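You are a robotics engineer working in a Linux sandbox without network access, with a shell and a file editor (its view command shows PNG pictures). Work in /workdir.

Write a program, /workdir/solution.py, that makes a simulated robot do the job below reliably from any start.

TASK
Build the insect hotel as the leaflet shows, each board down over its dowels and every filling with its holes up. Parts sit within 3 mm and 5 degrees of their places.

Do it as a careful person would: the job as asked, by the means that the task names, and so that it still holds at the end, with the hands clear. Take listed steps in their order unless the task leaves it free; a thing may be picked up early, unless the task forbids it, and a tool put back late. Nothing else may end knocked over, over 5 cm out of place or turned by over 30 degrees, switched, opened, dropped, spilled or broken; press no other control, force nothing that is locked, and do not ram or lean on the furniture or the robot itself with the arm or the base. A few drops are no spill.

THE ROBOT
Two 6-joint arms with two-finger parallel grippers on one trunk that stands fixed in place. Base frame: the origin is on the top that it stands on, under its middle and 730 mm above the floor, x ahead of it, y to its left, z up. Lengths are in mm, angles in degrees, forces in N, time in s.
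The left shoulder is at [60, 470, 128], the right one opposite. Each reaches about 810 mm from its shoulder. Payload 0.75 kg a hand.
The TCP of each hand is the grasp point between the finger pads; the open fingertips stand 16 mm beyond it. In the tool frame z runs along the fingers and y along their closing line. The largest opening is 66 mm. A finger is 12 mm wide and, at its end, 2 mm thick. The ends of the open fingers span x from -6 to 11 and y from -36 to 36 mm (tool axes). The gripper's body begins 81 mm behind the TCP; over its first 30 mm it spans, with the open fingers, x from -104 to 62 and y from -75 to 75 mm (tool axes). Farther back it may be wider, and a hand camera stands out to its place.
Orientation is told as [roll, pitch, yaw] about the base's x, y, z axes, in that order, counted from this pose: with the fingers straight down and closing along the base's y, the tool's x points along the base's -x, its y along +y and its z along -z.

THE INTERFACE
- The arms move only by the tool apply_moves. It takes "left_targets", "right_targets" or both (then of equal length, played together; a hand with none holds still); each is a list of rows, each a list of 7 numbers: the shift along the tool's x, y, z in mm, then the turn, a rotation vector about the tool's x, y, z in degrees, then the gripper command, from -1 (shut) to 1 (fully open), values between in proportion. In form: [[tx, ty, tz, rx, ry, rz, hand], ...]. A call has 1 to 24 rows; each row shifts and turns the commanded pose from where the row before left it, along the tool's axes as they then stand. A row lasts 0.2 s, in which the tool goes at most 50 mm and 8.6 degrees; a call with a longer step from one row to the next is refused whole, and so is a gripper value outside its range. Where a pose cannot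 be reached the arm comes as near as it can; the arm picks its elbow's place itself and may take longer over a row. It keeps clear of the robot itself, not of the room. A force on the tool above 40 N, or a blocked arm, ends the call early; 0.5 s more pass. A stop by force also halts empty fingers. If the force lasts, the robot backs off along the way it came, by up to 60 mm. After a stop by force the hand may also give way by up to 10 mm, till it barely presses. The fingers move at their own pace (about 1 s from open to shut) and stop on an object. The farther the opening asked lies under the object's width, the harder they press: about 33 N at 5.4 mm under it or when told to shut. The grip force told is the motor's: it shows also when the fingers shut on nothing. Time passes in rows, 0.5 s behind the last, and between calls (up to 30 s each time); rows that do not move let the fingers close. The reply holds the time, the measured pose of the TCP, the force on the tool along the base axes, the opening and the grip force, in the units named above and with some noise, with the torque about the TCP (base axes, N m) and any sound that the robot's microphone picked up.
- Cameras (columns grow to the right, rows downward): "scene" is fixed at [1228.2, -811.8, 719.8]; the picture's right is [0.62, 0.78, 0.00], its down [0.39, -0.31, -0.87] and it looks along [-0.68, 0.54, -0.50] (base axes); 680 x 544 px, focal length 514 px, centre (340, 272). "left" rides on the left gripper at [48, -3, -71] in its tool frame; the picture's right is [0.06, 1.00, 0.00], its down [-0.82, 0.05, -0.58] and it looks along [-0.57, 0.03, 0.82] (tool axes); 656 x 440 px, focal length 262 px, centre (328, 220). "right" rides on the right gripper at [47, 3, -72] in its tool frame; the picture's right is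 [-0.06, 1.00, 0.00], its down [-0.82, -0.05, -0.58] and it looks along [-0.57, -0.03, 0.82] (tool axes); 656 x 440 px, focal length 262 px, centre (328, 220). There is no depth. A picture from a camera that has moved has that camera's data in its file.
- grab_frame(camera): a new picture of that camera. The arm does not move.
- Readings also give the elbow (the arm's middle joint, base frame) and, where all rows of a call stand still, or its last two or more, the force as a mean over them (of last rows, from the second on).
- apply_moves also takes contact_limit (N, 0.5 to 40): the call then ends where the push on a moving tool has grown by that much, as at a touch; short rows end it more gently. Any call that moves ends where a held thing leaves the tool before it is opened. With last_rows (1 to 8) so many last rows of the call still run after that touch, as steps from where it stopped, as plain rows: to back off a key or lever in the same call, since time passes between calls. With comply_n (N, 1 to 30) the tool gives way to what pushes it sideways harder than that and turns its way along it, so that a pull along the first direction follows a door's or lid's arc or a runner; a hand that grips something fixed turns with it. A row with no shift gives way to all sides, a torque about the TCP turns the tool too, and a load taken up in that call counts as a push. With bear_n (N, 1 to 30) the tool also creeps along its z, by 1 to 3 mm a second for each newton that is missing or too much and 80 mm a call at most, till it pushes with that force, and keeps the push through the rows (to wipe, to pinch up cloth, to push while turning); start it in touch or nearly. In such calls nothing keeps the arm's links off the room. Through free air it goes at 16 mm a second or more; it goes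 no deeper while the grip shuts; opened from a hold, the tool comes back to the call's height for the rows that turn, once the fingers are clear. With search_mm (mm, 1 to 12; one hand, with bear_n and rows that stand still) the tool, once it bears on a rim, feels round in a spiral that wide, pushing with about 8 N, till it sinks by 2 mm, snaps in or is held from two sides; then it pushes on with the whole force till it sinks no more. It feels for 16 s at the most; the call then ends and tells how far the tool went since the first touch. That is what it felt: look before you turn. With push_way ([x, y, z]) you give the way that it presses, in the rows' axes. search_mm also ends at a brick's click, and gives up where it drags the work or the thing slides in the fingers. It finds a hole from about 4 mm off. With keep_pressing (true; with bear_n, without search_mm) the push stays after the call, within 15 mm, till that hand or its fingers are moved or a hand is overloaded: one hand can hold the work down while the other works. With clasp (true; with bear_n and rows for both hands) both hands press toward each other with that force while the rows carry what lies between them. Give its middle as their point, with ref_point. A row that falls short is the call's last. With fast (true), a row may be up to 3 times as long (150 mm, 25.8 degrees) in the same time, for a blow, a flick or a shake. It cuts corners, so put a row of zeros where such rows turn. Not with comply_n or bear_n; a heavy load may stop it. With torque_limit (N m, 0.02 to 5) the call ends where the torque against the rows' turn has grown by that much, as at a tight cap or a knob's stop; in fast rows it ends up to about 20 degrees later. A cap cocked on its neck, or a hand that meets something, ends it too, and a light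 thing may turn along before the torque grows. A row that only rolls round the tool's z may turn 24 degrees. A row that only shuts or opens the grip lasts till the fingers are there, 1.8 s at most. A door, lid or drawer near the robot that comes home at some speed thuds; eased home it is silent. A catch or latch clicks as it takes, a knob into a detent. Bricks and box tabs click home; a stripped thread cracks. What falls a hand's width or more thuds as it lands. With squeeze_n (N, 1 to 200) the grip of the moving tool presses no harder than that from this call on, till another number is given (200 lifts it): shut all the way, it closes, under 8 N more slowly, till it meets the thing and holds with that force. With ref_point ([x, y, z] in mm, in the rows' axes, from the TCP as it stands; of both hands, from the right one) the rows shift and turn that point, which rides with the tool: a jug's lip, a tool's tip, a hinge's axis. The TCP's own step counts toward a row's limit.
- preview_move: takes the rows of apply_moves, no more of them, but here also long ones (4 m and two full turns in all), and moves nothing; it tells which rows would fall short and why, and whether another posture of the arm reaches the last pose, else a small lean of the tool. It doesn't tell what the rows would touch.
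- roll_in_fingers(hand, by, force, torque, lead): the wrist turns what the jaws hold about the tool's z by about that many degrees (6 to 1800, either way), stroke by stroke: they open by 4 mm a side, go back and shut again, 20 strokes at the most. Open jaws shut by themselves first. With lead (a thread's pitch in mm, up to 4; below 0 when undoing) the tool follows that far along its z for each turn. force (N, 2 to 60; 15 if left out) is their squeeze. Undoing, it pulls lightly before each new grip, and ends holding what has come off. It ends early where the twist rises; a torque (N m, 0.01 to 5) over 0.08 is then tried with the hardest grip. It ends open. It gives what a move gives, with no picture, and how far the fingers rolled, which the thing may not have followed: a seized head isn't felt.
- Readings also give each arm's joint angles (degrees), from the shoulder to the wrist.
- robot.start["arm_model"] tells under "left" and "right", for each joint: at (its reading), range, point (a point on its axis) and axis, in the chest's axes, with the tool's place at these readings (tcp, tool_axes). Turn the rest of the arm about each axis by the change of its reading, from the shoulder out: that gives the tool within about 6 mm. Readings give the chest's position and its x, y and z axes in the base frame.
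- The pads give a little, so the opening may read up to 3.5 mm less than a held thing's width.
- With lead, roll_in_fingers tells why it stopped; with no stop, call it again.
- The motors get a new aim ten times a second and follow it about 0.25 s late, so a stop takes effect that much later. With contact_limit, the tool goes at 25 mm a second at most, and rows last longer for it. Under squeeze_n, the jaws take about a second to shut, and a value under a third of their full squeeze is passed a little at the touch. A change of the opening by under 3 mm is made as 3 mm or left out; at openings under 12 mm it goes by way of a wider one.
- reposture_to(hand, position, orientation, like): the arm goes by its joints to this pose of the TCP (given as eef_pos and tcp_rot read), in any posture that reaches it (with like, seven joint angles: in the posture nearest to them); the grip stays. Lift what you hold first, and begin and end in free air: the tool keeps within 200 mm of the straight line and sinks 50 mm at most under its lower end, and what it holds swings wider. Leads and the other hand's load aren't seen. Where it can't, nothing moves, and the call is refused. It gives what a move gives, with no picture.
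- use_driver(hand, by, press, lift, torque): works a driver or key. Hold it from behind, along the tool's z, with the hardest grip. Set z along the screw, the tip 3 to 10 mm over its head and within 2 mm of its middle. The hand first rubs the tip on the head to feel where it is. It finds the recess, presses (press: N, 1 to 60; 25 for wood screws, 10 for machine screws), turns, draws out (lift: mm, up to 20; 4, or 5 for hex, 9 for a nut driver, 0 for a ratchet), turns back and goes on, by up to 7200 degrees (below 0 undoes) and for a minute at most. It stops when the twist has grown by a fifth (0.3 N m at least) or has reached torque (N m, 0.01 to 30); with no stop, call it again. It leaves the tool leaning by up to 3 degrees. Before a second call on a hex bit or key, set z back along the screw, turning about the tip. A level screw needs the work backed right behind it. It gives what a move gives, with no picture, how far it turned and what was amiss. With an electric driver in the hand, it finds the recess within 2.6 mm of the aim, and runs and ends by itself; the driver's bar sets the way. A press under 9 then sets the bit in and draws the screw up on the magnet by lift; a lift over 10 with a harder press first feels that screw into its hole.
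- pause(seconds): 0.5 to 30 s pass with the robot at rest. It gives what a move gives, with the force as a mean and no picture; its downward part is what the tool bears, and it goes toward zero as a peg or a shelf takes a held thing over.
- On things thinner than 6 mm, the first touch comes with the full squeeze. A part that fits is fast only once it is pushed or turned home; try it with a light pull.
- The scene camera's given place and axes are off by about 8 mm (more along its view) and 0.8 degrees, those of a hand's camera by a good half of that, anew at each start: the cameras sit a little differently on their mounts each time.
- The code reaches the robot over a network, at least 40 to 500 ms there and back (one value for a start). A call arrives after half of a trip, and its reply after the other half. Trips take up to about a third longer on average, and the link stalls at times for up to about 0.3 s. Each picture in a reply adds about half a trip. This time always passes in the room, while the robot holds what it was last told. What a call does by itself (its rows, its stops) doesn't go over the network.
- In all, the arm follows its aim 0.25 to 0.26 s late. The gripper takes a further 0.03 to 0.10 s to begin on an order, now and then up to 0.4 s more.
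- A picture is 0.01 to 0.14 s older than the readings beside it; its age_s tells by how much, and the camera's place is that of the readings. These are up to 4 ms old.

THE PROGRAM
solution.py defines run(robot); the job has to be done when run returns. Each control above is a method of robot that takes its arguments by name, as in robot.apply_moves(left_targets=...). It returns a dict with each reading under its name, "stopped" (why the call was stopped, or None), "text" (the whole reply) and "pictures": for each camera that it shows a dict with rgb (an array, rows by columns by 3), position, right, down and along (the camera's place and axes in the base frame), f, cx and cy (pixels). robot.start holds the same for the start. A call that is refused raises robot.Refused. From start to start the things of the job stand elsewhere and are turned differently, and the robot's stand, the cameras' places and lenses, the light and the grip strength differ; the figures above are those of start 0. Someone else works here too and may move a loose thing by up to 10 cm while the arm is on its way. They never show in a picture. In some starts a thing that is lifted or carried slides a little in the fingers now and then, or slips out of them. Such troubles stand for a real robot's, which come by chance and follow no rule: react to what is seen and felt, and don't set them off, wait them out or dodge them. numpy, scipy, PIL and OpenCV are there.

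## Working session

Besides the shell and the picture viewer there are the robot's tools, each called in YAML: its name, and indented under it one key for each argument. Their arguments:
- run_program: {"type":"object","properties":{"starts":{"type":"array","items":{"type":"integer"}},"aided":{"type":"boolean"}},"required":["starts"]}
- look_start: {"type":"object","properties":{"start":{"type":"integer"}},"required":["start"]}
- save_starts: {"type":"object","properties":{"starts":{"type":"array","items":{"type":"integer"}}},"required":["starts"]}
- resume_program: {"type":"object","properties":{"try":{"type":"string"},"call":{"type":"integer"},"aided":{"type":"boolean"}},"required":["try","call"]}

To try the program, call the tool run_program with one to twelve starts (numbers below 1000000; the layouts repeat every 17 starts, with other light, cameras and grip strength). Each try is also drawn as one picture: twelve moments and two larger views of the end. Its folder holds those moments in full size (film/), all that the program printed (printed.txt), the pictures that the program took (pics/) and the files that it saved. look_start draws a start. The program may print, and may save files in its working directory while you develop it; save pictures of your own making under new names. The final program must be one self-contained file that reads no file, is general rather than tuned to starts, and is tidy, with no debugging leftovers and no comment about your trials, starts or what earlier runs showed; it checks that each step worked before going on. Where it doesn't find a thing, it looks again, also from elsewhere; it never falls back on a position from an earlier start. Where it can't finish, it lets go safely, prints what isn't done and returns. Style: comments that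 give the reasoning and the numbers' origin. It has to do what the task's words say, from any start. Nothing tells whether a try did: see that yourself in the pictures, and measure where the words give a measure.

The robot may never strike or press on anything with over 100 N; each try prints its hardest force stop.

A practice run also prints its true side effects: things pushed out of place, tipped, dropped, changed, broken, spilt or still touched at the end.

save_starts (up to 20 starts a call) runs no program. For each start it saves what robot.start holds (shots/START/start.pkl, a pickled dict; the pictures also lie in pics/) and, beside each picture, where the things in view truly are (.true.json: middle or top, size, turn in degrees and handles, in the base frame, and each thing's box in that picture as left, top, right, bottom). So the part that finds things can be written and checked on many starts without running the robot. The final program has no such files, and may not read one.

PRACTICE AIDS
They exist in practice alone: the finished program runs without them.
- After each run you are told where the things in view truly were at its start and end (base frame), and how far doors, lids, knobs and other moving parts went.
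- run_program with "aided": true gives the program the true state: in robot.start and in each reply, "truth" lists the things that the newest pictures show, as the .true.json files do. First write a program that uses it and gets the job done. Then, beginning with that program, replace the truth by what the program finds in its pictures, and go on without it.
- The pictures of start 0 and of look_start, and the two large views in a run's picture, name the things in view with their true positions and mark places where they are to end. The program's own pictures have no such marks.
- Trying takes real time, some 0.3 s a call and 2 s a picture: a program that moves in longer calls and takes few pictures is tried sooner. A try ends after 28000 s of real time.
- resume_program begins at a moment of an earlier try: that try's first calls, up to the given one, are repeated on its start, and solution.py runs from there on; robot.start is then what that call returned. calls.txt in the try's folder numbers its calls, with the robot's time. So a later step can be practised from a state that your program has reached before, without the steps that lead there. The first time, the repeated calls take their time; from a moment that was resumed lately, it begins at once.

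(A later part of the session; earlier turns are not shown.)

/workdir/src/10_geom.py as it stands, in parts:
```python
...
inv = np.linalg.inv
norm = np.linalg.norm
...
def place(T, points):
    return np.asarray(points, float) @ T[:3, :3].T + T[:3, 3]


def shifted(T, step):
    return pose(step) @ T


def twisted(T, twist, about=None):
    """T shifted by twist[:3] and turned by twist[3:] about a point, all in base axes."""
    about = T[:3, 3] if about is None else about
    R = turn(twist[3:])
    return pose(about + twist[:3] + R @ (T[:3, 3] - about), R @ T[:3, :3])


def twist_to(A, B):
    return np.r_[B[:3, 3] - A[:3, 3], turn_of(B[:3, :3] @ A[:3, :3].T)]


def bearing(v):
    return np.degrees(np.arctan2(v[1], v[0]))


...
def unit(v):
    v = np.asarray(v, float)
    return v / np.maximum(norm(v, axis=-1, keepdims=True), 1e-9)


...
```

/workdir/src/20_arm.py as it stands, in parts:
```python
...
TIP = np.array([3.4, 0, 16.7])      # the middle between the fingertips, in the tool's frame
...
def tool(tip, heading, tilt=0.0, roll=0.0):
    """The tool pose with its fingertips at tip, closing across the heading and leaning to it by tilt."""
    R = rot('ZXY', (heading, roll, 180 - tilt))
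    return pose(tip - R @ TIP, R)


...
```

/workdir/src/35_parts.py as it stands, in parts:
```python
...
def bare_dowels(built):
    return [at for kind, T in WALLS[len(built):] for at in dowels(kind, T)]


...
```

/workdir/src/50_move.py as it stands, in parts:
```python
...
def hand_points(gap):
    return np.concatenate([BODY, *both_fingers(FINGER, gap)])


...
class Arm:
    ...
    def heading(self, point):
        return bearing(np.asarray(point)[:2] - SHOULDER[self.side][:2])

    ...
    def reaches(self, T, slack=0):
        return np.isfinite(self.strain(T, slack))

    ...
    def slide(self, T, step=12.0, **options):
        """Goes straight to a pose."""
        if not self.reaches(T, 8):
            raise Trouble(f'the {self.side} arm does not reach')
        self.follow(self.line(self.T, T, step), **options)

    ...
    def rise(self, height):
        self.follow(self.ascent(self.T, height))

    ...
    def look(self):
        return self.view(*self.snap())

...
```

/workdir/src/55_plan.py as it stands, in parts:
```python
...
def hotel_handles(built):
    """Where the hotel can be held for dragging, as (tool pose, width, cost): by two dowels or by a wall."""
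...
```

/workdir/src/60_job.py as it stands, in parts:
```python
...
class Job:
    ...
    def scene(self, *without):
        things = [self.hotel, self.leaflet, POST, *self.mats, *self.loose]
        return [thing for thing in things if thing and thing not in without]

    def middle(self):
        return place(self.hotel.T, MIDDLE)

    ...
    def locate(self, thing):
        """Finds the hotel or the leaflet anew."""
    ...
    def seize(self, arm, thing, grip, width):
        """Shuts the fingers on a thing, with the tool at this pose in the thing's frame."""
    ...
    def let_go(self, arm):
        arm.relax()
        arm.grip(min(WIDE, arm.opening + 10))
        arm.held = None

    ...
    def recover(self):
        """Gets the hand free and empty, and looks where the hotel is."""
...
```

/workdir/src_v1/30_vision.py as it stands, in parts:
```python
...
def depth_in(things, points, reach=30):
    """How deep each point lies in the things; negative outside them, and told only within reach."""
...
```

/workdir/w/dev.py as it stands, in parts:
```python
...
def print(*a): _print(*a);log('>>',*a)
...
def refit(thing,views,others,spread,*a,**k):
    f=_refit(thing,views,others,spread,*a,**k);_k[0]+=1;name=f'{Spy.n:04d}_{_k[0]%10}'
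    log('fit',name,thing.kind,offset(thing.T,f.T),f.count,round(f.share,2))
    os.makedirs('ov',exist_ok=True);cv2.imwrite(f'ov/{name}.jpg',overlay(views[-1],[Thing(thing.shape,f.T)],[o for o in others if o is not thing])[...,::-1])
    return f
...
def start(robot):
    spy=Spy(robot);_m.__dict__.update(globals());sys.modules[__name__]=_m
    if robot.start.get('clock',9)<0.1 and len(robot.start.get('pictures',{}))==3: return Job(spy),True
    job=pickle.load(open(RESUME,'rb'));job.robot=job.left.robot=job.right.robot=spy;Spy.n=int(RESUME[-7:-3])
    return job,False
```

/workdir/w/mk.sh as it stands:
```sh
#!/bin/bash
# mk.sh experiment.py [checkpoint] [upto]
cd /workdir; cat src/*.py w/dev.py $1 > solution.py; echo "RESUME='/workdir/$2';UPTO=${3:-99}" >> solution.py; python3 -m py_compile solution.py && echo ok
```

```bash
cd /workdir && ls runs/017_start2 runs/017_start2/film; grep -n "STEP\|>>\|CHECK" runs/017_start2/log.txt | head -50; awk '/STEP/{f=1} f' runs/017_start2/log.txt | head -70 | cut -c1-230
```

```text
runs/017_start2:
calls.txt
ck0048.pk
film
film.png
log.txt
ov
pics
printed.txt
shots.pk
solution.py

runs/017_start2/film:
00_0s.png
01_22s.png
02_53s.png
03_83s.png
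04_116s.png
05_156s.png
06_192s.png
07_244s.png
08_308s.png
09_382s.png
10_483s.png
11_582s.png
37:[48 116s] CHECKPOINT 48
38:[48 116s] >> 18 {} 2
39:[48 116s] STEP bring_hotel 0
45:[54 140s] >> TROUBLE 0 the hotel is not where it was
60:[69 175s] >> TROUBLE 0 the right arm stopped: stopped in row 4 (right hand): the held thing left the tool; the commanded pose is now the measured one
75:[86 214s] >> TROUBLE 0 the left arm stopped: stopped in row 4 (left hand): the held thing left the tool; the commanded pose is now the measured one
90:[102 252s] >> TROUBLE 0 the right arm stopped: stopped in row 7 (right hand): the held thing left the tool; the commanded pose is now the measured one
104:[117 288s] >> TROUBLE 0 the left arm stopped: stopped in row 6 (left hand): the held thing left the tool; the commanded pose is now the measured one
118:[132 326s] >> TROUBLE 0 the right arm stopped: stopped in row 5 (right hand): the held thing left the tool; the commanded pose is now the measured one
132:[147 358s] >> TROUBLE 0 the right arm stopped: stopped in row 5 (right hand): the held thing left the tool; the commanded pose is now the measured one
145:[161 394s] >> TROUBLE 0 the left arm stopped: stopped in row 7 (left hand): the held thing left the tool; the commanded pose is now the measured one
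160:[177 431s] >> TROUBLE 0 the right arm stopped: stopped in row 5 (right hand): the held thing left the tool; the commanded pose is now the measured one
173:[191 463s] >> TROUBLE 0 the right arm stopped: stopped in row 3 (right hand): the held thing left the tool; the commanded pose is now the measured one
186:[205 491s] >> TROUBLE 0 the right arm stopped: stopped in row 5 (right hand): the held thing left the tool; the commanded pose is now the measured one
199:[219 519s] >> TROUBLE 0 the right arm stopped: stopped in row 4 (right hand): the held thing left the tool; the commanded pose is now the measured one
214:[235 553s] >> TROUBLE 0 the right arm stopped: stopped in row 3 (right hand): the held thing left the tool; the commanded pose is now the measured one
227:[249 582s] >> TROUBLE 0 the right arm stopped: stopped in row 9 (right hand): the held thing left the tool; the commanded pose is now the measured one
228:[249 582s] >> END the right arm stopped: stopped in row 9 (right hand): the held thing left the tool; the commanded pose is now the measured one
[48 116s] STEP bring_hotel 0
[49 130s] l travel 14 [383. 561. 324.] err [-0.4  4.3 -6.9 -2.1  0.4 -0.6] dq [ 174   31  110 -184  -44  170] F [-3.6 -0.7 -3.2] op 66.1 
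[51 137s] r travel 24 [358.  42.  92.] err [  3.2  -3.6 -22.3  -1.6   0.4  -0.3] dq [ -26   52  309  -67 -200  -79] F [ -9.1 -12.6  -1.6] op 47.9 
[52 137s] fit 0052_1 hotel [-0.6  0.  -0.1  0.1 -0.2 -0.2] 373 0.95
[53 140s] r travel 2 [354.  44.  58.] err [ 0.  -2.  -2.5 -0.7  0.2 -0.1] dq [ -4  31 -19 -27  55  32] F [10.3 13.  -0.2] op 47.9 
[54 140s] fit 0054_2 hotel [  4.1 -11.6   0.8  -0.5   0.3   0.4] 320 0.16
[54 140s] >> TROUBLE 0 the hotel is not where it was
[55 144s] r rise 9 [348.  40. 195.] err [-3.7 -0.6  4.7  0.1  0.2  0.4] dq [ 17 -47  -1  29  54  -1] F [6.3 9.5 1.9] op 47.9 
[56 148s] r travel 12 [295. -29. 201.] err [ 1.5 -2.9 -2.1 -0.5 -0.4 -0.4] dq [ -8 -44 115 -57 -50  26] F [ 6.7 12.5  3.5] op 66.1 
[58 156s] r travel 12 [356.  23. 115.] err [ 3.6  5.2  0.4  0.9 -0.2 -0.1] dq [ -14  151 -284   38   52    5] F [ -9.  -13.1  -2.8] op 47.9 
[59 156s] fit 0059_3 hotel [ 0.3 -0.1 -0.7  0.3 -0.1 -0.1] 380 0.88
[60 159s] r travel 2 [350.  16.  59.] err [-1.6 -1.6 -2.6 -0.6  0.   0.3] dq [ 15  -6  58 -30  -2  -9] F [ 5.3  8.4 -0.5] op 47.9 
[61 159s] fit 0061_4 hotel [ 0.1  0.  -0.  -0.1  0.   0. ] 377 0.87
[62 161s] r settle 4 [351.  16.  47.] err [-1.3 -1.7 -2.6 -0.4  0.3  0.2] dq [  1   3  43   0   8 -15] F [ -8.  -10.9  -1.5] op 47.9 
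[63 164s] r settle 4 [353.  19.  53.] err [ 1.1  1.4  3.3  0.5 -0.3 -0.2] dq [ -1 -22 -21   1 -19  13] F [2.3 3.  2.3] op 47.9 
[64 166s] r settle 4 [353.  19.  52.] err [ 0.6  1.3  2.9  0.2 -0.3 -0. ] dq [  7  -5 -47 -14  14  15] F [1.4 2.2 3. ] op 47.9 
[65 168s] r slide 3 [352.  18.  34.] err [-0.4  0.1  1.8  0.6  0.3 -0.2] dq [-16 -49  64  61 -49 -16] F [1.6 2.7 2.7] op 47.9 
[66 169s] r grip 0 31.8
[67 171s] r drag 3 [383.  22.  32.] err [ 1.1 -2.2  1.3 -0.2  0.1 -0.1] dq [-19 -19  10  -8  33  -5] F [ 1.9  1.3 -3.6] op 31.8 
[68 173s] r drag 3 [387.  36.  31.] err [ 1.6  0.8  0.4  0.  -0.3 -0.3] dq [  0  26 -56 -25   7  38] F [ -8.3 -12.7  -0.5] op 31.1 
[69 175s] TEXT stopped in row 4 (right hand): the held thing left the tool; the commanded pose is now the measured one ['stopped in row 4 (right hand): the held thing left the tool; the commanded pose is now the measured one']
[69 175s] >> TROUBLE 0 the right arm stopped: stopped in row 4 (right hand): the held thing left the tool; the commanded pose is now the measured one
[71 177s] r grip 15.2 15.4
[72 181s] r rise 11 [380.  23. 187.] err [ 0.5 -1.2 -2.9 -0.8  0.2 -0.2] dq [  -1   78 -103  -26  102   11] F [ 2.6  4.5 -1. ] op 15.4 
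[73 183s] r travel 5 [292. -54. 203.] err [ 0.1  2.1  0.   0.9 -0.7  0.2] dq [  18  -50   80  -16 -142   -5] F [4.4 9.5 2.7] op 66.1 
[75 192s] r travel 15 [ 382. -562.  328.] err [-1.4 -5.9 -3.4  1.5  1.   0.2] dq [-163   76  -18  110   80 -146] F [ 6.3 -2.4  4.2] op 66.1 
[77 199s] l travel 17 [362.  -6. 103.] err [  8.4   0.1 -11.5   1.8  -1.9   0.1] dq [ -1 198 -68 266 -18 -64] F [-0.6  1.6  1.4] op 66.1 
[78 199s] fit 0078_5 hotel [ 1.4  1.6  0.7 -0.1  0.3  0. ] 359 0.95
[79 201s] l travel 2 [354.  -2.  56.] err [-1.4  4.8 -5.9  0.8  0.8  0.4] dq [ 19   7  84 -43  15  -2] F [-0.2 -0.6  2.1] op 66.1 
[80 201s] fit 0080_6 hotel [ 0.3 -0.1 -0.1  0.1 -0.   0. ] 430 0.93
[81 204s] l settle 4 [356.  -6.  49.] err [ 1.1  0.6 -0.4  0.2 -0.5 -0.1] dq [ -3  -1  24  58 -21 -19] F [-0.1 -1.8  3.2] op 66.1 
[82 206s] l settle 4 [355.  -6.  50.] err [ 0.   0.5  0.6 -0.1 -0.2 -0.1] dq [  0 -27  43  16 -35  -5] F [ 0.  -0.9  2.5] op 66.1 
[83 208s] l slide 3 [355.  -6.  34.] err [ 0.1  0.6  0.1 -0.  -0.1 -0.1] dq [  2 -17  32  12 -23  -2] F [-1.   1.   2.4] op 66.1 
[84 210s] l grip 0 55.3
[85 212s] l drag 3 [354.  19.  32.] err [-2.4 -0.7  0.7 -0.   0.4  0.1] dq [-16  -9 -12 -57  36  14] F [ 1.8 -7.6 -2.3] op 55.3 
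[86 214s] TEXT stopped in row 4 (left hand): the held thing left the tool; the commanded pose is now the measured one ['stopped in row 4 (left hand): the held thing left the tool; the commanded pose is now the measured one']
[86 214s] >> TROUBLE 0 the left arm stopped: stopped in row 4 (left hand): the held thing left the tool; the commanded pose is now the measured one
[88 216s] l grip 15.2 15.4
[89 219s] l rise 11 [354.  29. 189.] err [-1.3  0.1 -1.2  0.3  0.5  0.1] dq [ -4  23 -29 -31  61   4] F [ 0.  -0.2 -3.5] op 15.4 
[90 222s] l travel 6 [304.  55. 209.] err [ 0.9 -0.8 -2.9  0.2 -0.1 -0.2] dq [ -5  27  13  22 -31  18] F [-4.3  8.  -4.3] op 65.8 
[92 231s] l travel 15 [381. 561. 325.] err [-2.2  4.7 -6.7 -2.5  0.1 -0.1] dq [ 217  -10  155 -237  -60  154] F [7.2 1.9 4. ] op 65.8 
[93 236s] r travel 19 [376.  29. 100.] err [  6.1   1.4 -15.3  -1.5   0.5  -0.1] dq [ -25  294 -270  -57  119   21] F [ -8.3 -10.1  -1.5] op 47.9 
[94 236s] fit 0094_7 hotel [-1.2 -0.6 -1.1  0.3 -0.4 -0.1] 378 0.95
[95 239s] r travel 2 [367.  27.  60.] err [-1.3 -2.  -1.8 -0.2 -0.3  0.1] dq [ 11 -53 126 -30 -80 -14] F [ 7.6 10.1 -0.8] op 47.9 
[96 239s] fit 0096_8 hotel [ 0.2 -0.  -0.  -0.1 -0.1  0. ] 352 0.91
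[97 242s] r settle 4 [368.  29.  49.] err [ 0.   0.5 -0.7  0.4  0.4 -0.1] dq [-15   9   7  62 -17 -27] F [-3.7 -4.4  1.7] op 47.9 
[98 244s] r slide 3 [370.  28.  35.] err [ 1.8 -0.9  2.7 -0.2 -0.4  0.4] dq [ -8 -13 -34 -45  42 -24] F [2.5 2.3 3.7] op 47.9 
[99 246s] r settle 4 [368.  29.  34.] err [ 0.1  0.5  1.4  0.2  0.1 -0.2] dq [-4 -7 -9 21  7 10] F [1.3 2.2 3.6] op 47.9 
[100 247s] r grip 0 31.8
[101 250s] r drag 3 [380.  37.  31.] err [ 0.6 -0.7  0.5 -0.3 -0.4 -0.1] dq [ 10 -13  10 -65  -4  43] F [ 6.7 10.6 -0.3] op 31.1 
[102 252s] TEXT stopped in row 7 (right hand): the held thing left the tool; the commanded pose is now the measured one ['stopped in row 7 (right hand): the held thing left the tool; the commanded pose is now the measured one']
[102 252s] >> TROUBLE 0 the right arm stopped: stopped in row 7 (right hand): the held thing left the tool; the commanded pose is now the measured one
[104 254s] r grip 15.2 15.4
[105 258s] r rise 11 [374.  39. 187.] err [-2.7 -0.9 -3.2 -0.3  0.5  0.5] dq [  5 -34 111  38 -26 -38] F [ -8.6 -12.4  -5.6] op 15.4 
[106 260s] r travel 4 [300. -25. 202.] err [-0.1  0.7 -0.8 -0.2 -0.2 -0.2] dq [ 16  24 -25 -29  12  34] F [ 6.5 11.7  3.2] op 65.5 
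[108 270s] r travel 16 [ 382. -561.  322.] err [-0.7 -4.2 -9.3  2.9 -0.   0. ] dq [-226   -6  204  281 -119 -138] F [ 7.5 -1.2  3.6] op 65.5 
[109 275s] l travel 17 [362.  31.  97.] err [  8.2   5.  -17.5   1.9   0.1  -0. ] dq [ 66 195 -12 101 -20  58] F [-5.2  7.2 -1.4] op 61.6 
[110 275s] fit 0110_9 hotel [ 0.9  0.9  0.6 -0.1  0.3  0. ] 430 0.95
[111 277s] l travel 2 [352.  24.  60.] err [-3.1 -0.3 -2.3 -0.   0.4  0.5] dq [-18  -7  56 -31 -33 -57] F [ 1.6 -0.2  2. ] op 61.6 
[112 277s] fit 0112_0 hotel [ 0.2 -0.2 -0.   0.  -0.   0. ] 340 0.9
[113 280s] l settle 4 [354.  24.  50.] err [-1.2 -0.5 -0.1 -0.2  0.2  0.1] dq [ -4  -8  17 -28 -13  -2] F [ 0.6 -1.2  2.2] op 61.6 
[114 282s] l settle 4 [355.  25.  50.] err [ 0.4  0.1 -0.3  0.2 -0.2  0. ] dq [ -6   6  -5  29   1 -15] F [ 0.8 -1.   2.4] op 61.6 
[115 284s] l slide 3 [354.  24.  33.] err [-0.3 -0.5  0.6  0.3 -0.2 -0.3] dq [-16  10 -33  31  34   2] F [ 0.3 -0.6  2.4] op 61.6 
[116 286s] l grip 0 45.1
[117 288s] TEXT stopped in row 6 (left hand): the held thing left the tool; the commanded pose is now the measured one ['stopped in row 6 (left hand): the held thing left the tool; the commanded pose is now the measured one']
[117 288s] >> TROUBLE 0 the left arm stopped: stopped in row 6 (left hand): the held thing left the tool; the commanded pose is now the measured one
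[119 291s] l grip 15.2 15.4
[120 294s] l rise 11 [355.  42. 187.] err [ 0.7  1.4 -2.8  0.6  0.   0.1] dq [  1  20  16  38  15 -10] F [-7.   8.7 -3.2] op 15.4 
[121 299s] l travel 15 [312.  72. 207.] err [-2.6  1.3 -5.3  0.6  0.4  0.1] dq [-18 -17 129   0 -44 -32] F [-4.   6.5 -4.2] op 65.5 
[123 308s] l travel 15 [384. 561. 324.] err [ 1.   4.2 -7.2 -2.8  0.1 -0.3] dq [ 211   55   88 -269  -47  156] F [7.6 2.  3.4] op 65.5 
```

View /workdir/runs/017_start2/film.png

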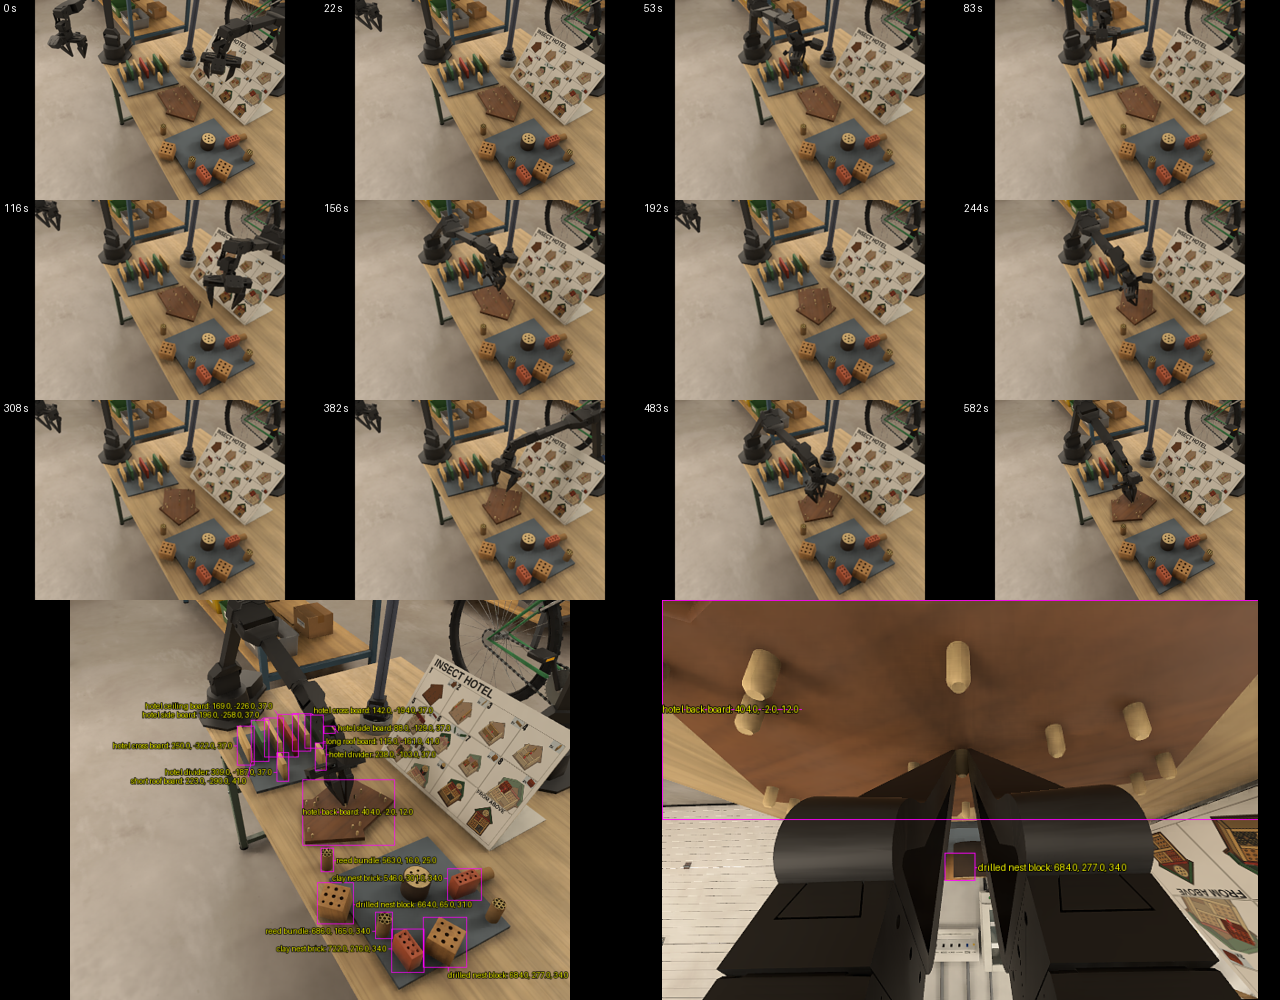

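```bash
cd /workdir && cat w/show.py; cat w/lib.py; cat w/m1.py; python3 w/show.py 2 1 runs/017_start2/ov/0052_1.jpg runs/017_start2/ov/0054_2.jpg runs/017_start2/ov/0061_4.jpg runs/017_start2/ov/0080_6.jpg
```

```text
import sys,pickle,numpy as np,cv2
from PIL import Image
def load(f):
    if f.endswith('.pkl'):
        d=pickle.load(open(f,'rb')); return list(d['pictures'].values())[0]['rgb']
    return np.array(Image.open(f).convert('RGB'))
def tile(ims,cols=2,sc=1.0,out='w/v.png',labels=None):
    ims=[cv2.resize(i,None,fx=sc,fy=sc,interpolation=cv2.INTER_CUBIC if sc>=1 else cv2.INTER_AREA) for i in ims]
    h=max(i.shape[0] for i in ims);w=max(i.shape[1] for i in ims)
    rows=(len(ims)+cols-1)//cols
    o=np.zeros((rows*h,cols*w,3),np.uint8)
    for k,i in enumerate(ims):
        i=i.copy()
        if labels: cv2.putText(i,str(labels[k]),(4,16),0,0.5,(255,255,0),1)
        o[k//cols*h:k//cols*h+i.shape[0],k%cols*w:k%cols*w+i.shape[1]]=i
    Image.fromarray(o).save(out)
if __name__=='__main__':
    cols=int(sys.argv[1]);sc=float(sys.argv[2]);F=sys.argv[3:]
    tile([load(f) for f in F],cols,sc,labels=[f.split('/')[-1] for f in F])
import sys,pickle,glob,time; sys.path.insert(0,'/workdir/w')
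for f in sorted(glob.glob('/workdir/src/*.py')): exec(compile(open(f).read(),f,'exec'))
import show
np.set_printoptions(suppress=True,precision=2,linewidth=170)
def overlay(v,things,others=(),gam=1.0):
    im=np.clip(255*(v.rgb/255)**gam,0,255).astype('u1').copy();im[v.hidden>0]//=2
    for t in things:
        P,uv,ac,ch=v.marks(t,[o for o in [*things,*others] if o is not t])
        if len(P):
            d,ok=v.seek(uv,ac,ch,2)
            for u,g in zip(uv,ok&(abs(d)<1)): cv2.circle(im,tuple((u*16).round().astype(int)),12,(0,255,0) if g else (255,0,255),-1,cv2.LINE_AA,4)
    return im
import json,os
from PIL import Image
class Spy: pass
def loadck(p):
    import types
    class U(pickle.Unpickler):
        def find_class(s,m,n):
            return globals()[n] if n in globals() and not m.startswith(('numpy','scipy','builtins')) else super().find_class(m,n)
    return U(open(p,'rb')).load()
def runviews(d,job=None):
    S=pickle.load(open(d+'/shots.pk','rb'));P=sorted(f for f in glob.glob(d+'/pics/*.png') if 'scene' not in f and '/000_' not in f)[-len(S):]
    out={}
    for (n,side,q,op,T,mount,bal),f in zip(S,P):
        j=json.load(open(f[:-3]+'json'));pic=dict(rgb=np.array(Image.open(f).convert('RGB')),f=j.get('f',261.7),cx=328,cy=220)
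        if job: a=getattr(job,side);T=a.pose_at(q);mount=a.mount;bal=a.balance
        v=View(pic,T@mount,bal)
        for hull in FINGER_HULLS:
            for p in both_fingers(hull,op): v.hide(place(T,p))
        v.side=side;v.tool=T;v.opening=op;out[n]=v
    return out
def truth(s):
    L=json.load(open(f'/workdir/shots/{s%17}/pics/000_scene.true.json'));return L if isinstance(L,list) else L['things']
BW={'side':2,'cross':2,'divider':2,'ceiling':1,'long roof':1,'short roof':1};FW=dict(block=2,brick=2,reeds=4,log=1)
def tell(found,s):
    L=truth(s)
    for t in found:
        c=place(t.T,SIZES[t.kind][2]/2*Z);m=min(L,key=lambda l:norm(l['centre']-c));d=c-m['centre']
        print(f"  {t.kind:10s}",c.round(),'tilt',round(np.degrees(np.arccos(t.T[2,2]))),np.round(t.score,2),(m['name'],d.round().tolist(),m['tilt']) if norm(d)<30 else '-')
LAY=[0,1,2,3,4,6,7,8,9,10,11,12,13,14,15,16]
def rundir(s): return f"/workdir/runs/{'014' if s<9 else '015'}_start{s}"
def layout(s): return loadck(sorted(glob.glob(rundir(s)+'/ck*.pk'))[-1])
def topdown(job,extra=(),sc=0.36):
    im=np.full((int(900*sc),int(1150*sc),3),235,'u1');px=lambda p:(np.c_[575-p[:,1],800-p[:,0]]*sc).round().astype('i4')
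    col=lambda t:tuple(int(c) for c in (lambda g:(np.exp(g+t[0]),np.exp(g),np.exp(g-t[1])))(t[2]/0.3))
    for t in [*job.mats,job.leaflet,POST,job.hotel,*job.loose]:
        if t:
          for so in t.shape.solids: h=cv2.convexHull(px(place(t.T,so.points)));cv2.fillConvexPoly(im,h,col(so.tints[np.argmax(so.planes[:,2])]));cv2.polylines(im,[h],True,(0,0,0))
    for P,c in extra: cv2.polylines(im,[px(np.array(P))],True,c)
    for sh in SHOULDER.values(): cv2.circle(im,tuple(px(sh[None])[0]),int(100*sc),(0,0,0));cv2.circle(im,tuple(px(sh[None])[0]),int(575*sc),(150,150,255))
    return im
# offline planning mock
exec(open('/workdir/w/lib.py').read())
def fresh(s):
    job=layout(s);job.arm=job.right;job.lost=job.leaflet_home=None;job.failures=0;job.leaflet.shape=LEAFLET;job.hotel.shape=BARE
    V=runviews(rundir(s),job);job.mats=[find_mat([V[n] for n in V if job.n[k]<n<=job.n[k+1]],job.places[k],(RACK,TRAY)[k]) for k in (0,1)]
    job.loose=[t for t in job.loose if t.kind not in BOARDS or t.T[2,2]>.9]
    for t in job.loose:
        t.shape=SHAPES[t.kind]
        if t.T[2,2]<-.9: t.T=t.T@pose(50*Z,rot('X',180))
    if job.missing(['cross']):
        roof=[t for t in job.loose if t.kind=='short roof'][0];job.loose.append(Thing(SHAPES['cross'],shifted(roof.T,42*roof.T[:3,1]*np.sign(roof.T[0,1])),'cross'))
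    if job.missing(['side']):
        roof=[t for t in job.loose if t.kind=='long roof'][0];job.loose.append(Thing(SHAPES['side'],shifted(roof.T,-42*roof.T[:3,1]*np.sign(roof.T[0,1])),'side'))
    job.places.append(job.middle());job.measure_bench()
    return job
class Stop(Exception): pass
def mock(s):
    job=fresh(s);out=[];extra=[];t0=time.time();im0=job.hotel.T.copy(),job.leaflet.T.copy();loose0=[Thing(t.shape,t.T,t.kind) for t in job.loose]
    def seize(arm,thing,grip,width):
        import inspect;L=inspect.currentframe().f_back.f_locals;path=L['path'][:L['length']];thing.T=path[-1]
        out.append(f"<{thing.kind[0].upper()}{arm.side[0]} {L['length']}/{len(L['path'])} t{np.degrees(np.arccos(-grip[2,2])):.0f} w{width:.0f}>")
        extra.append((place(thing.T,np.pad(BASE_OUTLINE if thing is job.hotel else FOOTPRINT,((0,0),(0,1)))),(255,0,0) if len(job.built)<9 else (0,140,0)));raise Stop(L['length']==len(L['path']))
    job.seize=seize;drag=job.drag
    def d(*a):
        try: drag(*a)
        except Stop as e: return e.args[0]
    job.drag=d
    def take(arm,part,g,k):
        job.loose.remove(part);job.p=part;G=GRIPS[part.kind];out.append(f"{part.kind[:2]}{np.degrees(np.arccos(-(part.T@G.T[g])[2,2])):.0f}"+(f"/{SKEWS[k]}" if k else ''))
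    def insert(arm,goal): job.p.T=goal;job.built.append(job.p);job.hotel.shape=hotel_shape(job.built)
    def set_down(arm,T): job.p.T=T;job.loose.append(job.p);out[-1]+='~'
    def find(kind): job.p=Thing(SHAPES[kind],None,kind);insert(None,GOALS[len(job.built)][1]);out.append('(none)');raise Stop()
    job.take,job.insert,job.set_down,job.find=take,insert,set_down,find
    stage=-1
    try:
      for _ in range(40):
        n=len(job.built)
        if n==len(GOALS): break
        try:
            if n in (0,9) and stage<n:
                stage=n
                while n and not job.clear_leaflet(): pass
                while not job.bring_hotel(): pass
            job.advance()
        except Stop: pass
        except Trouble as e:
            out.append('!!'+str(e));k=GOALS[n][0];job.p=[t for t in job.loose if t.kind==k][0];job.loose.remove(job.p);insert(None,GOALS[n][1])
      while not job.return_leaflet(): pass
    except Trouble as e: out.append('!!'+str(e))
    print(s,round(time.time()-t0),' '.join(out),flush=True)
    job.hotel.T,job.leaflet.T=im0;job.hotel.shape=BARE;job.loose=loose0
    cv2.imwrite(f'/tmp/m{s}.png',topdown(job,extra+[(job.bench[[0,1,3,2]],(200,0,200))])[...,::-1])
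if __name__=='__main__':
    for s in map(int,sys.argv[1:]): mock(s)
```

View /workdir/w/v.png

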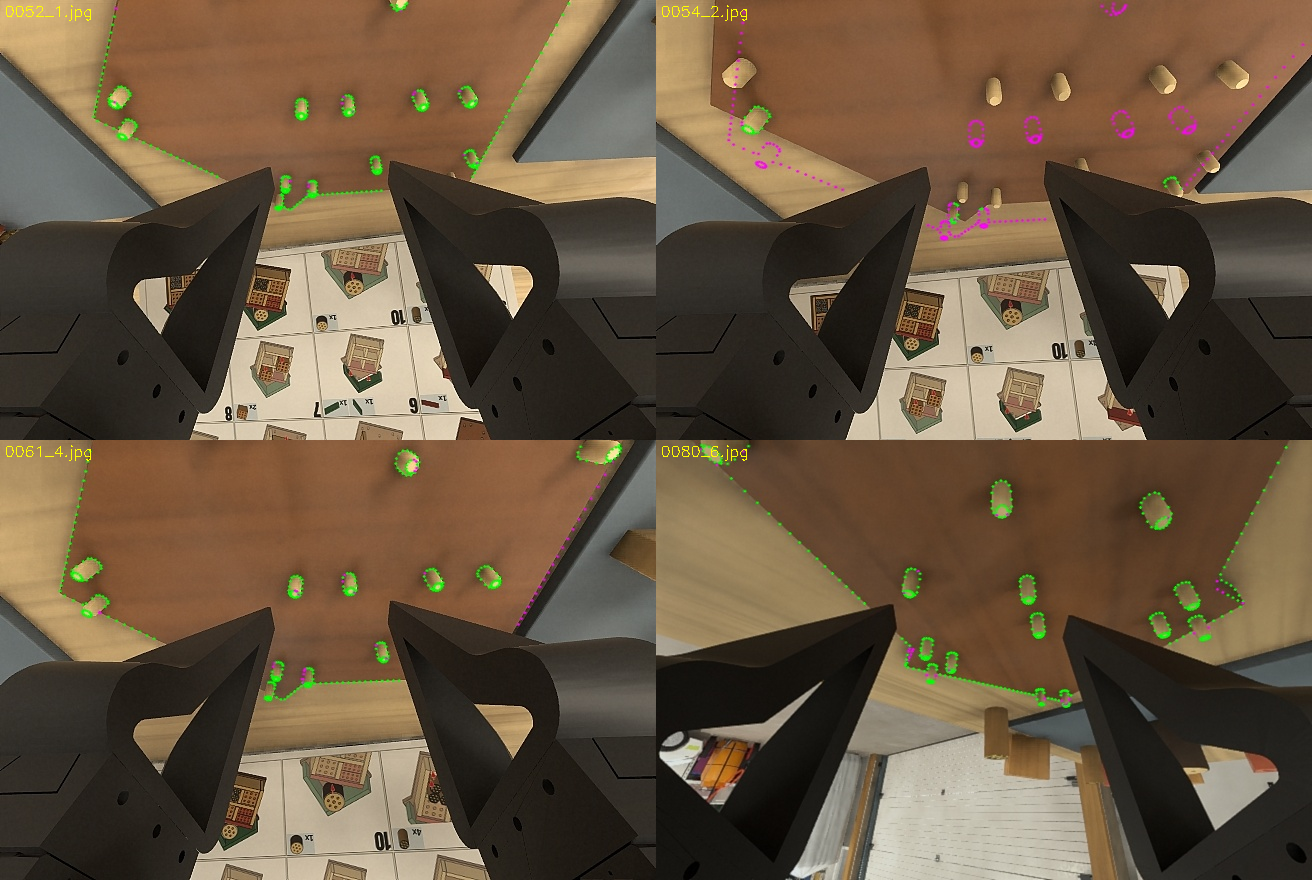

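```bash
cd /workdir && cat w/mall.sh; time bash w/mall.sh; python3 w/show.py 4 0.8 $(for s in 0 1 2 3 4 6 7 8 9 10 11 12 13 14 15 16; do echo /tmp/m$s.png; done)
```

```text
export OMP_NUM_THREADS=1 OPENBLAS_NUM_THREADS=1; cd /workdir; (python3 w/m1.py 0 1 2 3 4 6 7 8 > /tmp/a.txt 2>&1 & python3 w/m1.py 9 10 11 12 13 14 15 16 > /tmp/b.txt 2>&1; wait); cat /tmp/a.txt /tmp/b.txt
0 10 <Hl 19/26 t30 w56> <Hl 8/8 t20 w32> si20 si25 cr21 cr31/5 di20 di26 <Hl 13/13 t25 w12> ce20 lo6 sh36 <Hl 7/7 t40 w12> bl24 bl20 br20 br20~ br20~ br25 re21 re20 re20 re20 lo29
1 6 <Hr 7/7 t15 w32> si20 si20 cr20 cr20/5 di20 di20 ce20 lo21 sh21 <Hr 8/8 t0 w12> bl24 bl20 br34 br34 re24 re21 re43 re20~ re20 lo28
2 6 <Hr 16/16 t20 w32> si39 si20 cr20 cr20 di21 di20 ce20 lo20 sh20 <Ll 31/31 t32 w3> bl21 bl38/15 br31 br41 re20 re30 re35 re44/5 lo40 <Ll 31/31 t32 w3>
3 7 <Hr 5/5 t5 w32> si20 si25 cr20 cr10/5 di20 di21 ce20 lo20 sh20 <Hr 14/14 t0 w12> bl20 bl24 br35 br30 re20 re20 re41 re41~ re20 lo44
4 6 <Hr 16/16 t5 w32> si20 si25 cr21 cr21 di21 di21 ce21 lo21 sh20 <Ll 29/29 t32 w3> <Hr 7/7 t0 w12> bl25 bl44 br20 br34/-15 re20 re20 re20 re46 lo31 <Ll 29/29 t32 w3>
6 6 <Hr 14/14 t40 w32> si20 si35 cr20 cr25/15 di20 di30/5 ce20 lo20 <Hr 10/10 t35 w12> sh31/10 <Lr 3/3 t35 w3> <Hr 6/6 t35 w12> bl40 bl47/-15~ bl20 br25 br35 re40 re37 re49~ re40 (none) lo31 <Lr 3/3 t35 w3>
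7 6 <Hr 8/8 t0 w32> si21 si30 cr20 cr20 di21 di21 ce20 lo21 sh21 <Ll 34/34 t32 w3> bl26 bl37 br21 br21 re20 re20 re20 re30 lo30/-10 <Ll 33/33 t32 w3>
8 6 <Hr 9/9 t5 w32> si20 si26 cr21 cr20 di21 di21 ce21 lo21 sh20 <Ll 33/33 t32 w3> bl41 bl20 br26 br41~ br25 re25 re19 re19 re41~ re20 lo30 <Ll 33/33 t32 w3>
9 10 <Hl 8/8 t45 w32> si20 si30 cr35 cr15/21 di26 di31/5 ce21 lo16 sh20/10 <Hr 8/8 t15 w12> bl40 bl20 br34 br22 re25 re20 re19 re10~ re56/21~ re20 lo29
10 7 <Hl 10/10 t45 w28> si21 si35 cr21 cr10/21 di20 di26/5 <Hr 13/13 t35 w12> ce21 lo5 sh20/10 <Hr 9/9 t25 w12> bl40 bl20 br40 br51 re25 re24 re19 re43 !!the log cannot be brought to its place
11 7 <Hr 6/6 t5 w32> si20 si24 cr19 cr20 di21 di20 ce21 lo21 sh20 <Ll 28/28 t32 w3> <Hr 9/9 t5 w12> bl21 bl31 br35 br35/21 re20 re21 re20 re50/-5~ re20 lo30 <Ll 29/29 t32 w3>
12 6 <Hr 5/5 t25 w32> si20 si40 cr40 cr20/15 di35 di35 ce20 lo15 sh20/5 <Ll 5/5 t43 w3> <Hr 6/6 t15 w12> bl39 bl20 br35 br45/5 re25 re23 re46 re43 lo29 <Lr 5/5 t43 w3>
13 7 <Hr 8/8 t5 w32> si20 si25 cr21 cr20 di21 di20 ce20 lo20 sh20 <Ll 31/31 t32 w3> bl26 bl30 br21 br45 re20 re20 re45 re41~ re20 lo30 <Ll 31/31 t32 w3>
14 8 <Hr 17/17 t50 w46> si20 si31 cr20 cr10/10 di20 di25 ce26 lo21 <Hr 11/11 t45 w12> sh30 <Hr 7/7 t20 w12> bl29 bl20 br34 br15/5 re20 re20 re19 re26 lo29
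15 7 <Hr 15/15 t40 w46> si19 si40 cr30 cr15/5 di25 di20 ce20 lo20 sh20 <Hr 6/6 t10 w12> bl20 bl19 br54/10 br50~ br20 re18 re21 re19 re47/-21 lo29
16 7 <Hr 3/3 t5 w32> si20 si30 cr35 cr20 di25 di21 ce20 lo20 sh20 <Hr 5/5 t10 w12> bl45 bl31/-5 br34 br33 re30 re24 re46/-21 re20/-5~ re20 lo31
real	1m3.554s
user	1m58.749s
sys	0m3.375s
```

View /workdir/w/v.png

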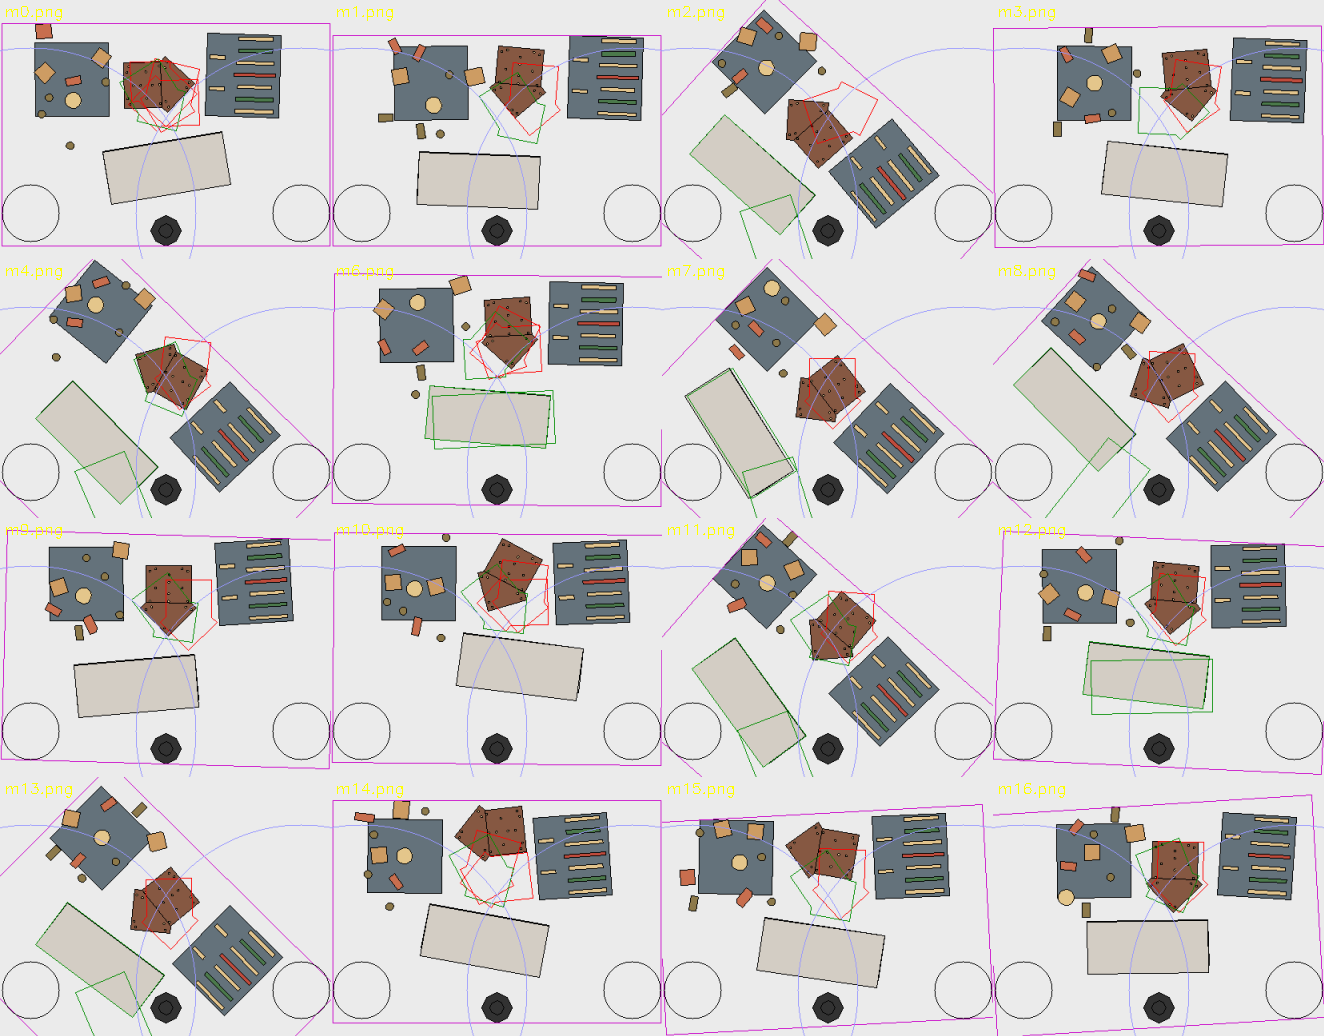

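```bash
cd /workdir
cat > w/e6.py <<'E'
def rel(job,arm):
    v=arm.look();f=refit(job.hotel,[v],job.scene(),(4,4,2,.7,.7,6));job.hotel.T=f.T;return f
def run(robot):
    job,new=start(robot);arm=job.right
    H=hotel_handles([])
    ok=[(c+0.3*abs(np.degrees(np.arccos(-T[2,2]))-15),i) for i,(T,w,c) in enumerate(H) if arm.reaches(job.hotel.T@T,-3) and arm.reaches(twisted(job.hotel.T@T,np.r_[0,0,0,0,0,40],job.middle()),-3)]
    T,w,c=H[min(ok)[1]];print('pair',place(T,TIP),w,T[2,2])
    def go():
        try: job.seize(arm,job.hotel,T,w)
        except Trouble as e: print(e);job.recover();job.seize(arm,job.hotel,T,w)
    go()
    f=rel(job,arm);hold=inv(job.hotel.T)@arm.T;print('tip',place(hold,TIP));T0=arm.T;c=place(job.hotel.T,[0,30,0])
    try:
      for a in range(6,43,6):
        arm.slide(twisted(T0,np.r_[0,0,0,0,0,a],c),tie=0);f=rel(job,arm)
        print(a,'op',arm.opening,'slip',twist_to(hold,inv(job.hotel.T)@arm.T),f.share,'hotel',job.hotel.T[:3,3],round(bearing(job.hotel.T[:,0]),1))
    except Trouble as e: print(e)
    job.let_go(arm);arm.rise(70);job.locate(job.hotel)
    # single dowel
    D=np.array(bare_dowels([]));best=None
    for d in D[np.argsort(-norm(D-[0,30],axis=1))]:
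        p=place(job.hotel.T,[*d,15.5]);G=tool(p,arm.heading(p),20)
        if arm.reaches(G,-5) and depth_in([job.hotel],place(G,hand_points(18))).max()<-1.5: break
    print('dowel',d)
    job.seize(arm,job.hotel,inv(job.hotel.T)@G,6);T0=arm.T
    f=rel(job,arm);H0=job.hotel.T
    try:
      for a in range(12):
        c=place(job.hotel.T,[0,30,0]);p=place(job.hotel.T,[*d,0]);u=unit(p-c);t=np.cross(Z,u)*(1 if a<4 else -1)
        if a>=8: t=-u if a<10 else u
        H0=job.hotel.T;arm.slide(shifted(arm.T,t*14+(T0-arm.T)[2,3]*Z),7,tie=0);f=rel(job,arm)
        M=inv(H0)@job.hotel.T;ang=bearing(M[:,0]);cen=np.linalg.solve(np.eye(2)-M[:2,:2],M[:2,3])
        print(a,'op',arm.opening,'tip-dowel',place(inv(job.hotel.T)@arm.T,TIP)-[*d,12],'turn',round(ang,1),'about',cen,'shift',M[:2,3],round(f.share,2))
    except Trouble as e: print(e)
    job.let_go(arm);arm.rise(70)
E
w/mk.sh w/e6.py runs/017_start2/ck0048.pk
```

```text
ok
```

resume_program:
  try: "017_start2"
  call: 48

```text
start 2: the program ran to its end; ended at 206 s after 49 calls; force stops 0; side effects: none; picture: runs/018_start2/film.png
truly, at the start (base frame, mm): hotel back board middle [369.0, 51.0, 12.0], turned -49.0 degrees; hotel side board middle [198.0, -256.0, 37.0], turned 39.0 degrees; hotel side board middle [92.0, -126.0, 37.0], turned 39.0 degrees; hotel cross board middle [145.0, -191.0, 37.0], turned 39.0 degrees; hotel cross board middle [251.0, -321.0, 37.0], turned 39.0 degrees; hotel divider middle [312.0, -187.0, 37.0], turned 39.0 degrees; hotel divider middle [242.0, -101.0, 37.0], turned 39.0 degrees; hotel ceiling board middle [171.0, -224.0, 37.0], turned 39.0 degrees; long roof board middle [118.0, -159.0, 41.0], turned 39.0 degrees; short roof board middle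 [225.0, -289.0, 41.0], turned 39.0 degrees; drilled nest block middle [664.0, 65.0, 31.0], turned 88.0 degrees; drilled nest block middle [684.0, 277.0, 34.0], turned 162.0 degrees; clay nest brick middle [722.0, 216.0, 34.0], turned 46.0 degrees; clay nest brick middle [546.0, 301.0, 34.0], turned 130.0 degrees; reed bundle middle [686.0, 165.0, 34.0], turned -79.0 degrees; reed bundle middle [563.0, 16.0, 25.0], turned 170.0 degrees
truly, at the end (base frame, mm): hotel back board middle [360.0, 22.0, 12.0], turned -42.0 degrees; hotel side board middle [195.0, -258.0, 37.0], turned 41.0 degrees; hotel side board middle [86.0, -130.0, 37.0], turned 41.0 degrees; hotel cross board middle [141.0, -194.0, 37.0], turned 41.0 degrees; hotel cross board middle [250.0, -322.0, 37.0], turned 41.0 degrees; hotel divider middle [307.0, -186.0, 37.0], turned 41.0 degrees; hotel divider middle [236.0, -102.0, 37.0], turned 41.0 degrees; hotel ceiling board middle [168.0, -226.0, 37.0], turned 41.0 degrees; long roof board middle [113.0, -162.0, 41.0], turned 41.0 degrees; short roof board middle [222.0, -290.0, 41.0], turned 41.0 degrees; drilled nest block middle [664.0, 65.0, 31.0], turned 88.0 degrees; drilled nest block middle [684.0, 277.0, 34.0], turned 162.0 degrees; clay nest brick middle [722.0, 216.0, 34.0], turned 46.0 degrees; clay nest brick middle [546.0, 301.0, 34.0], turned 130.0 degrees; reed bundle middle [686.0, 165.0, 34.0], turned -79.0 degrees; reed bundle middle [563.0, 16.0, 25.0], turned 170.0 degrees
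pair [ 0.5  0.  15.3] 46.0 -0.9659258262890682
the hotel is not where it was
tip [ 1.   0.1 14.2]
6 op 45.1 slip [-0.   0.1 -0.3 -0.3 -0.4  1.2] 0.774390243902439 hotel [333.3  -8.   -0.1] -44.1
12 op 44.8 slip [ 0.2  0.1 -0.5 -0.2 -0.2  2.6] 0.7515151515151515 hotel [335.4 -10.3   0.1] -39.2
18 op 44.4 slip [ 2.   0.3 -0.6 -0.  -0.1  7.7] 0.8121827411167513 hotel [336.8 -10.2  -0.1] -38.2
the right arm stopped: stopped in row 4 (right hand): the held thing left the tool; the commanded pose is now the measured one
dowel [ 13.9 139.7]
0 op 5.2 tip-dowel [ 0.3 -1.1  2.7] turn 1.8 about [ -47.6 -197.5] shift [-6.2  1.4] 0.95
1 op 5.2 tip-dowel [ 0.4 -1.2  2.7] turn 1.9 about [ -54.4 -180.8] shift [-5.9  1.7] 0.95
2 op 5.2 tip-dowel [ 0.5 -1.9  3.2] turn 1.7 about [ -91.5 -189.4] shift [-5.7  2.7] 0.86
the right arm does not reach
```

```bash
cd /workdir && ls runs/018_start2/ov runs/018_start2/pics | head -60; cut -c1-200 runs/018_start2/log.txt | head -24; python3 w/show.py 3 0.65 $(ls runs/018_start2/ov/*.jpg | head -12)
```

```text
runs/018_start2/ov:
0052_1.jpg
0054_2.jpg
0059_3.jpg
0061_4.jpg
0066_5.jpg
0068_6.jpg
0070_7.jpg
0072_8.jpg
0080_9.jpg
0082_0.jpg
0088_1.jpg
0090_2.jpg
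0092_3.jpg
0094_4.jpg

runs/018_start2/pics:
064_left.json
064_left.png
069_right.json
069_right.png
071_right.json
071_right.png
075_right.json
075_right.png
078_right.json
078_right.png
080_right.json
080_right.png
086_right.json
086_right.png
088_right.json
088_right.png
090_right.json
090_right.png
093_right.json
093_right.png
100_right.json
100_right.png
102_right.json
102_right.png
104_right.json
104_right.png
111_right.json
111_right.png
113_right.json
113_right.png
116_right.json
116_right.png
118_right.json
118_right.png
[48 0s] >> pair [ 0.5  0.  15.3] 46.0 -0.9659258262890682
[49 120s] l travel 14 [383. 561. 324.] err [-0.4  4.1 -7.2 -2.   0.4 -0.6] dq [ 169   27  121 -184  -51  165] F [-3.6 -0.7 -3.1] op 66.1 
[51 127s] r travel 18 [333.  25.  94.] err [  3.9  -3.  -20.5  -1.3  -0.4  -0.2] dq [ -19  -12  433  -72 -314   75] F [2.2 2.7 2. ] op 61.9 
[52 127s] fit 0052_1 hotel [ 0.4  0.7 -0.5  0.1 -0.1  0. ] 325 0.97
[53 130s] r travel 1 [327.  22.  59.] err [-2.2 -3.8 -1.3 -1.2  1.1  0.1] dq [-11  29 -27  42 140 -57] F [ -5.9 -14.3  -2.1] op 61.9 
[54 130s] fit 0054_2 hotel [17.3 -5.3  0.2  0.  -1.3  3.9] 315 0.13
[54 130s] >> the hotel is not where it was
[55 134s] r rise 9 [326.  20. 190.] err [-0.8 -1.2 -0.4 -0.5 -0.5 -0.2] dq [ 25 -47 106 -65 -28  37] F [-0.5 -1.5 -4.6] op 61.9 
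[56 139s] r travel 18 [296. -25. 203.] err [ 1.7  1.1  0.4  1.2  0.1 -0.1] dq [ -36  -54   85   62 -135  -15] F [5.5 9.9 2. ] op 66.1 
[58 147s] r travel 18 [327.  -7. 114.] err [-0.9 -3.1 -0.7 -0.9 -0.1  0.1] dq [ 12 -24  71 -48  32  -7] F [ -5.4 -12.6  -2.4] op 61.9 
[59 147s] fit 0059_3 hotel [ 1.   0.7 -0.8  0.3  0.   0. ] 359 0.91
[60 149s] r travel 2 [330.  -3.  58.] err [ 1.1  1.7 -3.5  0.7  0.2 -0.5] dq [-20  30   1  48 -76  39] F [2.1 2.9 2.2] op 61.9 
[61 149s] fit 0061_4 hotel [-0.1  0.1  0.  -0.  -0.  -0.1] 299 0.89
[62 152s] r settle 4 [327.  -4.  51.] err [-1.4 -0.   1.6 -0.1  0.   0.2] dq [ 14 -22  11   0  17 -14] F [-0.6 -1.9  1.2] op 61.9 
[63 154s] r settle 4 [329.  -3.  49.] err [ 0.7  0.9  0.   0.1 -0.   0.2] dq [ -3  13 -27   0  -6 -21] F [ 0.  -0.7  1.7] op 61.9 
[64 156s] r slide 3 [329.  -4.  34.] err [ 0.4  0.5  1.8 -0.   0.1 -0.1] dq [ -4  14 -63   8  52  -9] F [1.3 2.1 2.5] op 61.9 
[65 158s] r grip 0 45.1
[66 158s] fit 0066_5 hotel [ 0.2  0.6  0.2  0.1 -0.  -0. ] 165 0.79
[66 158s] >> tip [ 1.   0.1 14.2]
[67 160s] r slide 3 [333.  -7.  31.] err [ 0.9 -0.8 -0.6 -0.5 -0.1 -0.2] dq [ -1  40 -56 -29  64   9] F [ 6.1 13.7 -1.4] op 45.1 
[68 160s] fit 0068_6 hotel [ 5.3  0.4 -0.1  0.  -0.   4.5] 164 0.77
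[68 160s] >> 6 op 45.1 slip [-0.   0.1 -0.3 -0.3 -0.4  1.2] 0.774390243902439 hotel [333.3  -8.   -0.1] -44.1
[69 162s] r slide 3 [335. -10.  30.] err [ 0.9 -1.6 -0.9 -0.4 -0.2  0. ] dq [ -3   2  21 -36   3   1] F [ 4.9  9.3 -1.9] op 44.8 
[70 162s] fit 0070_7 hotel [ 3.2 -0.2  0.2 -0.  -0.   4.9] 165 0.75
```

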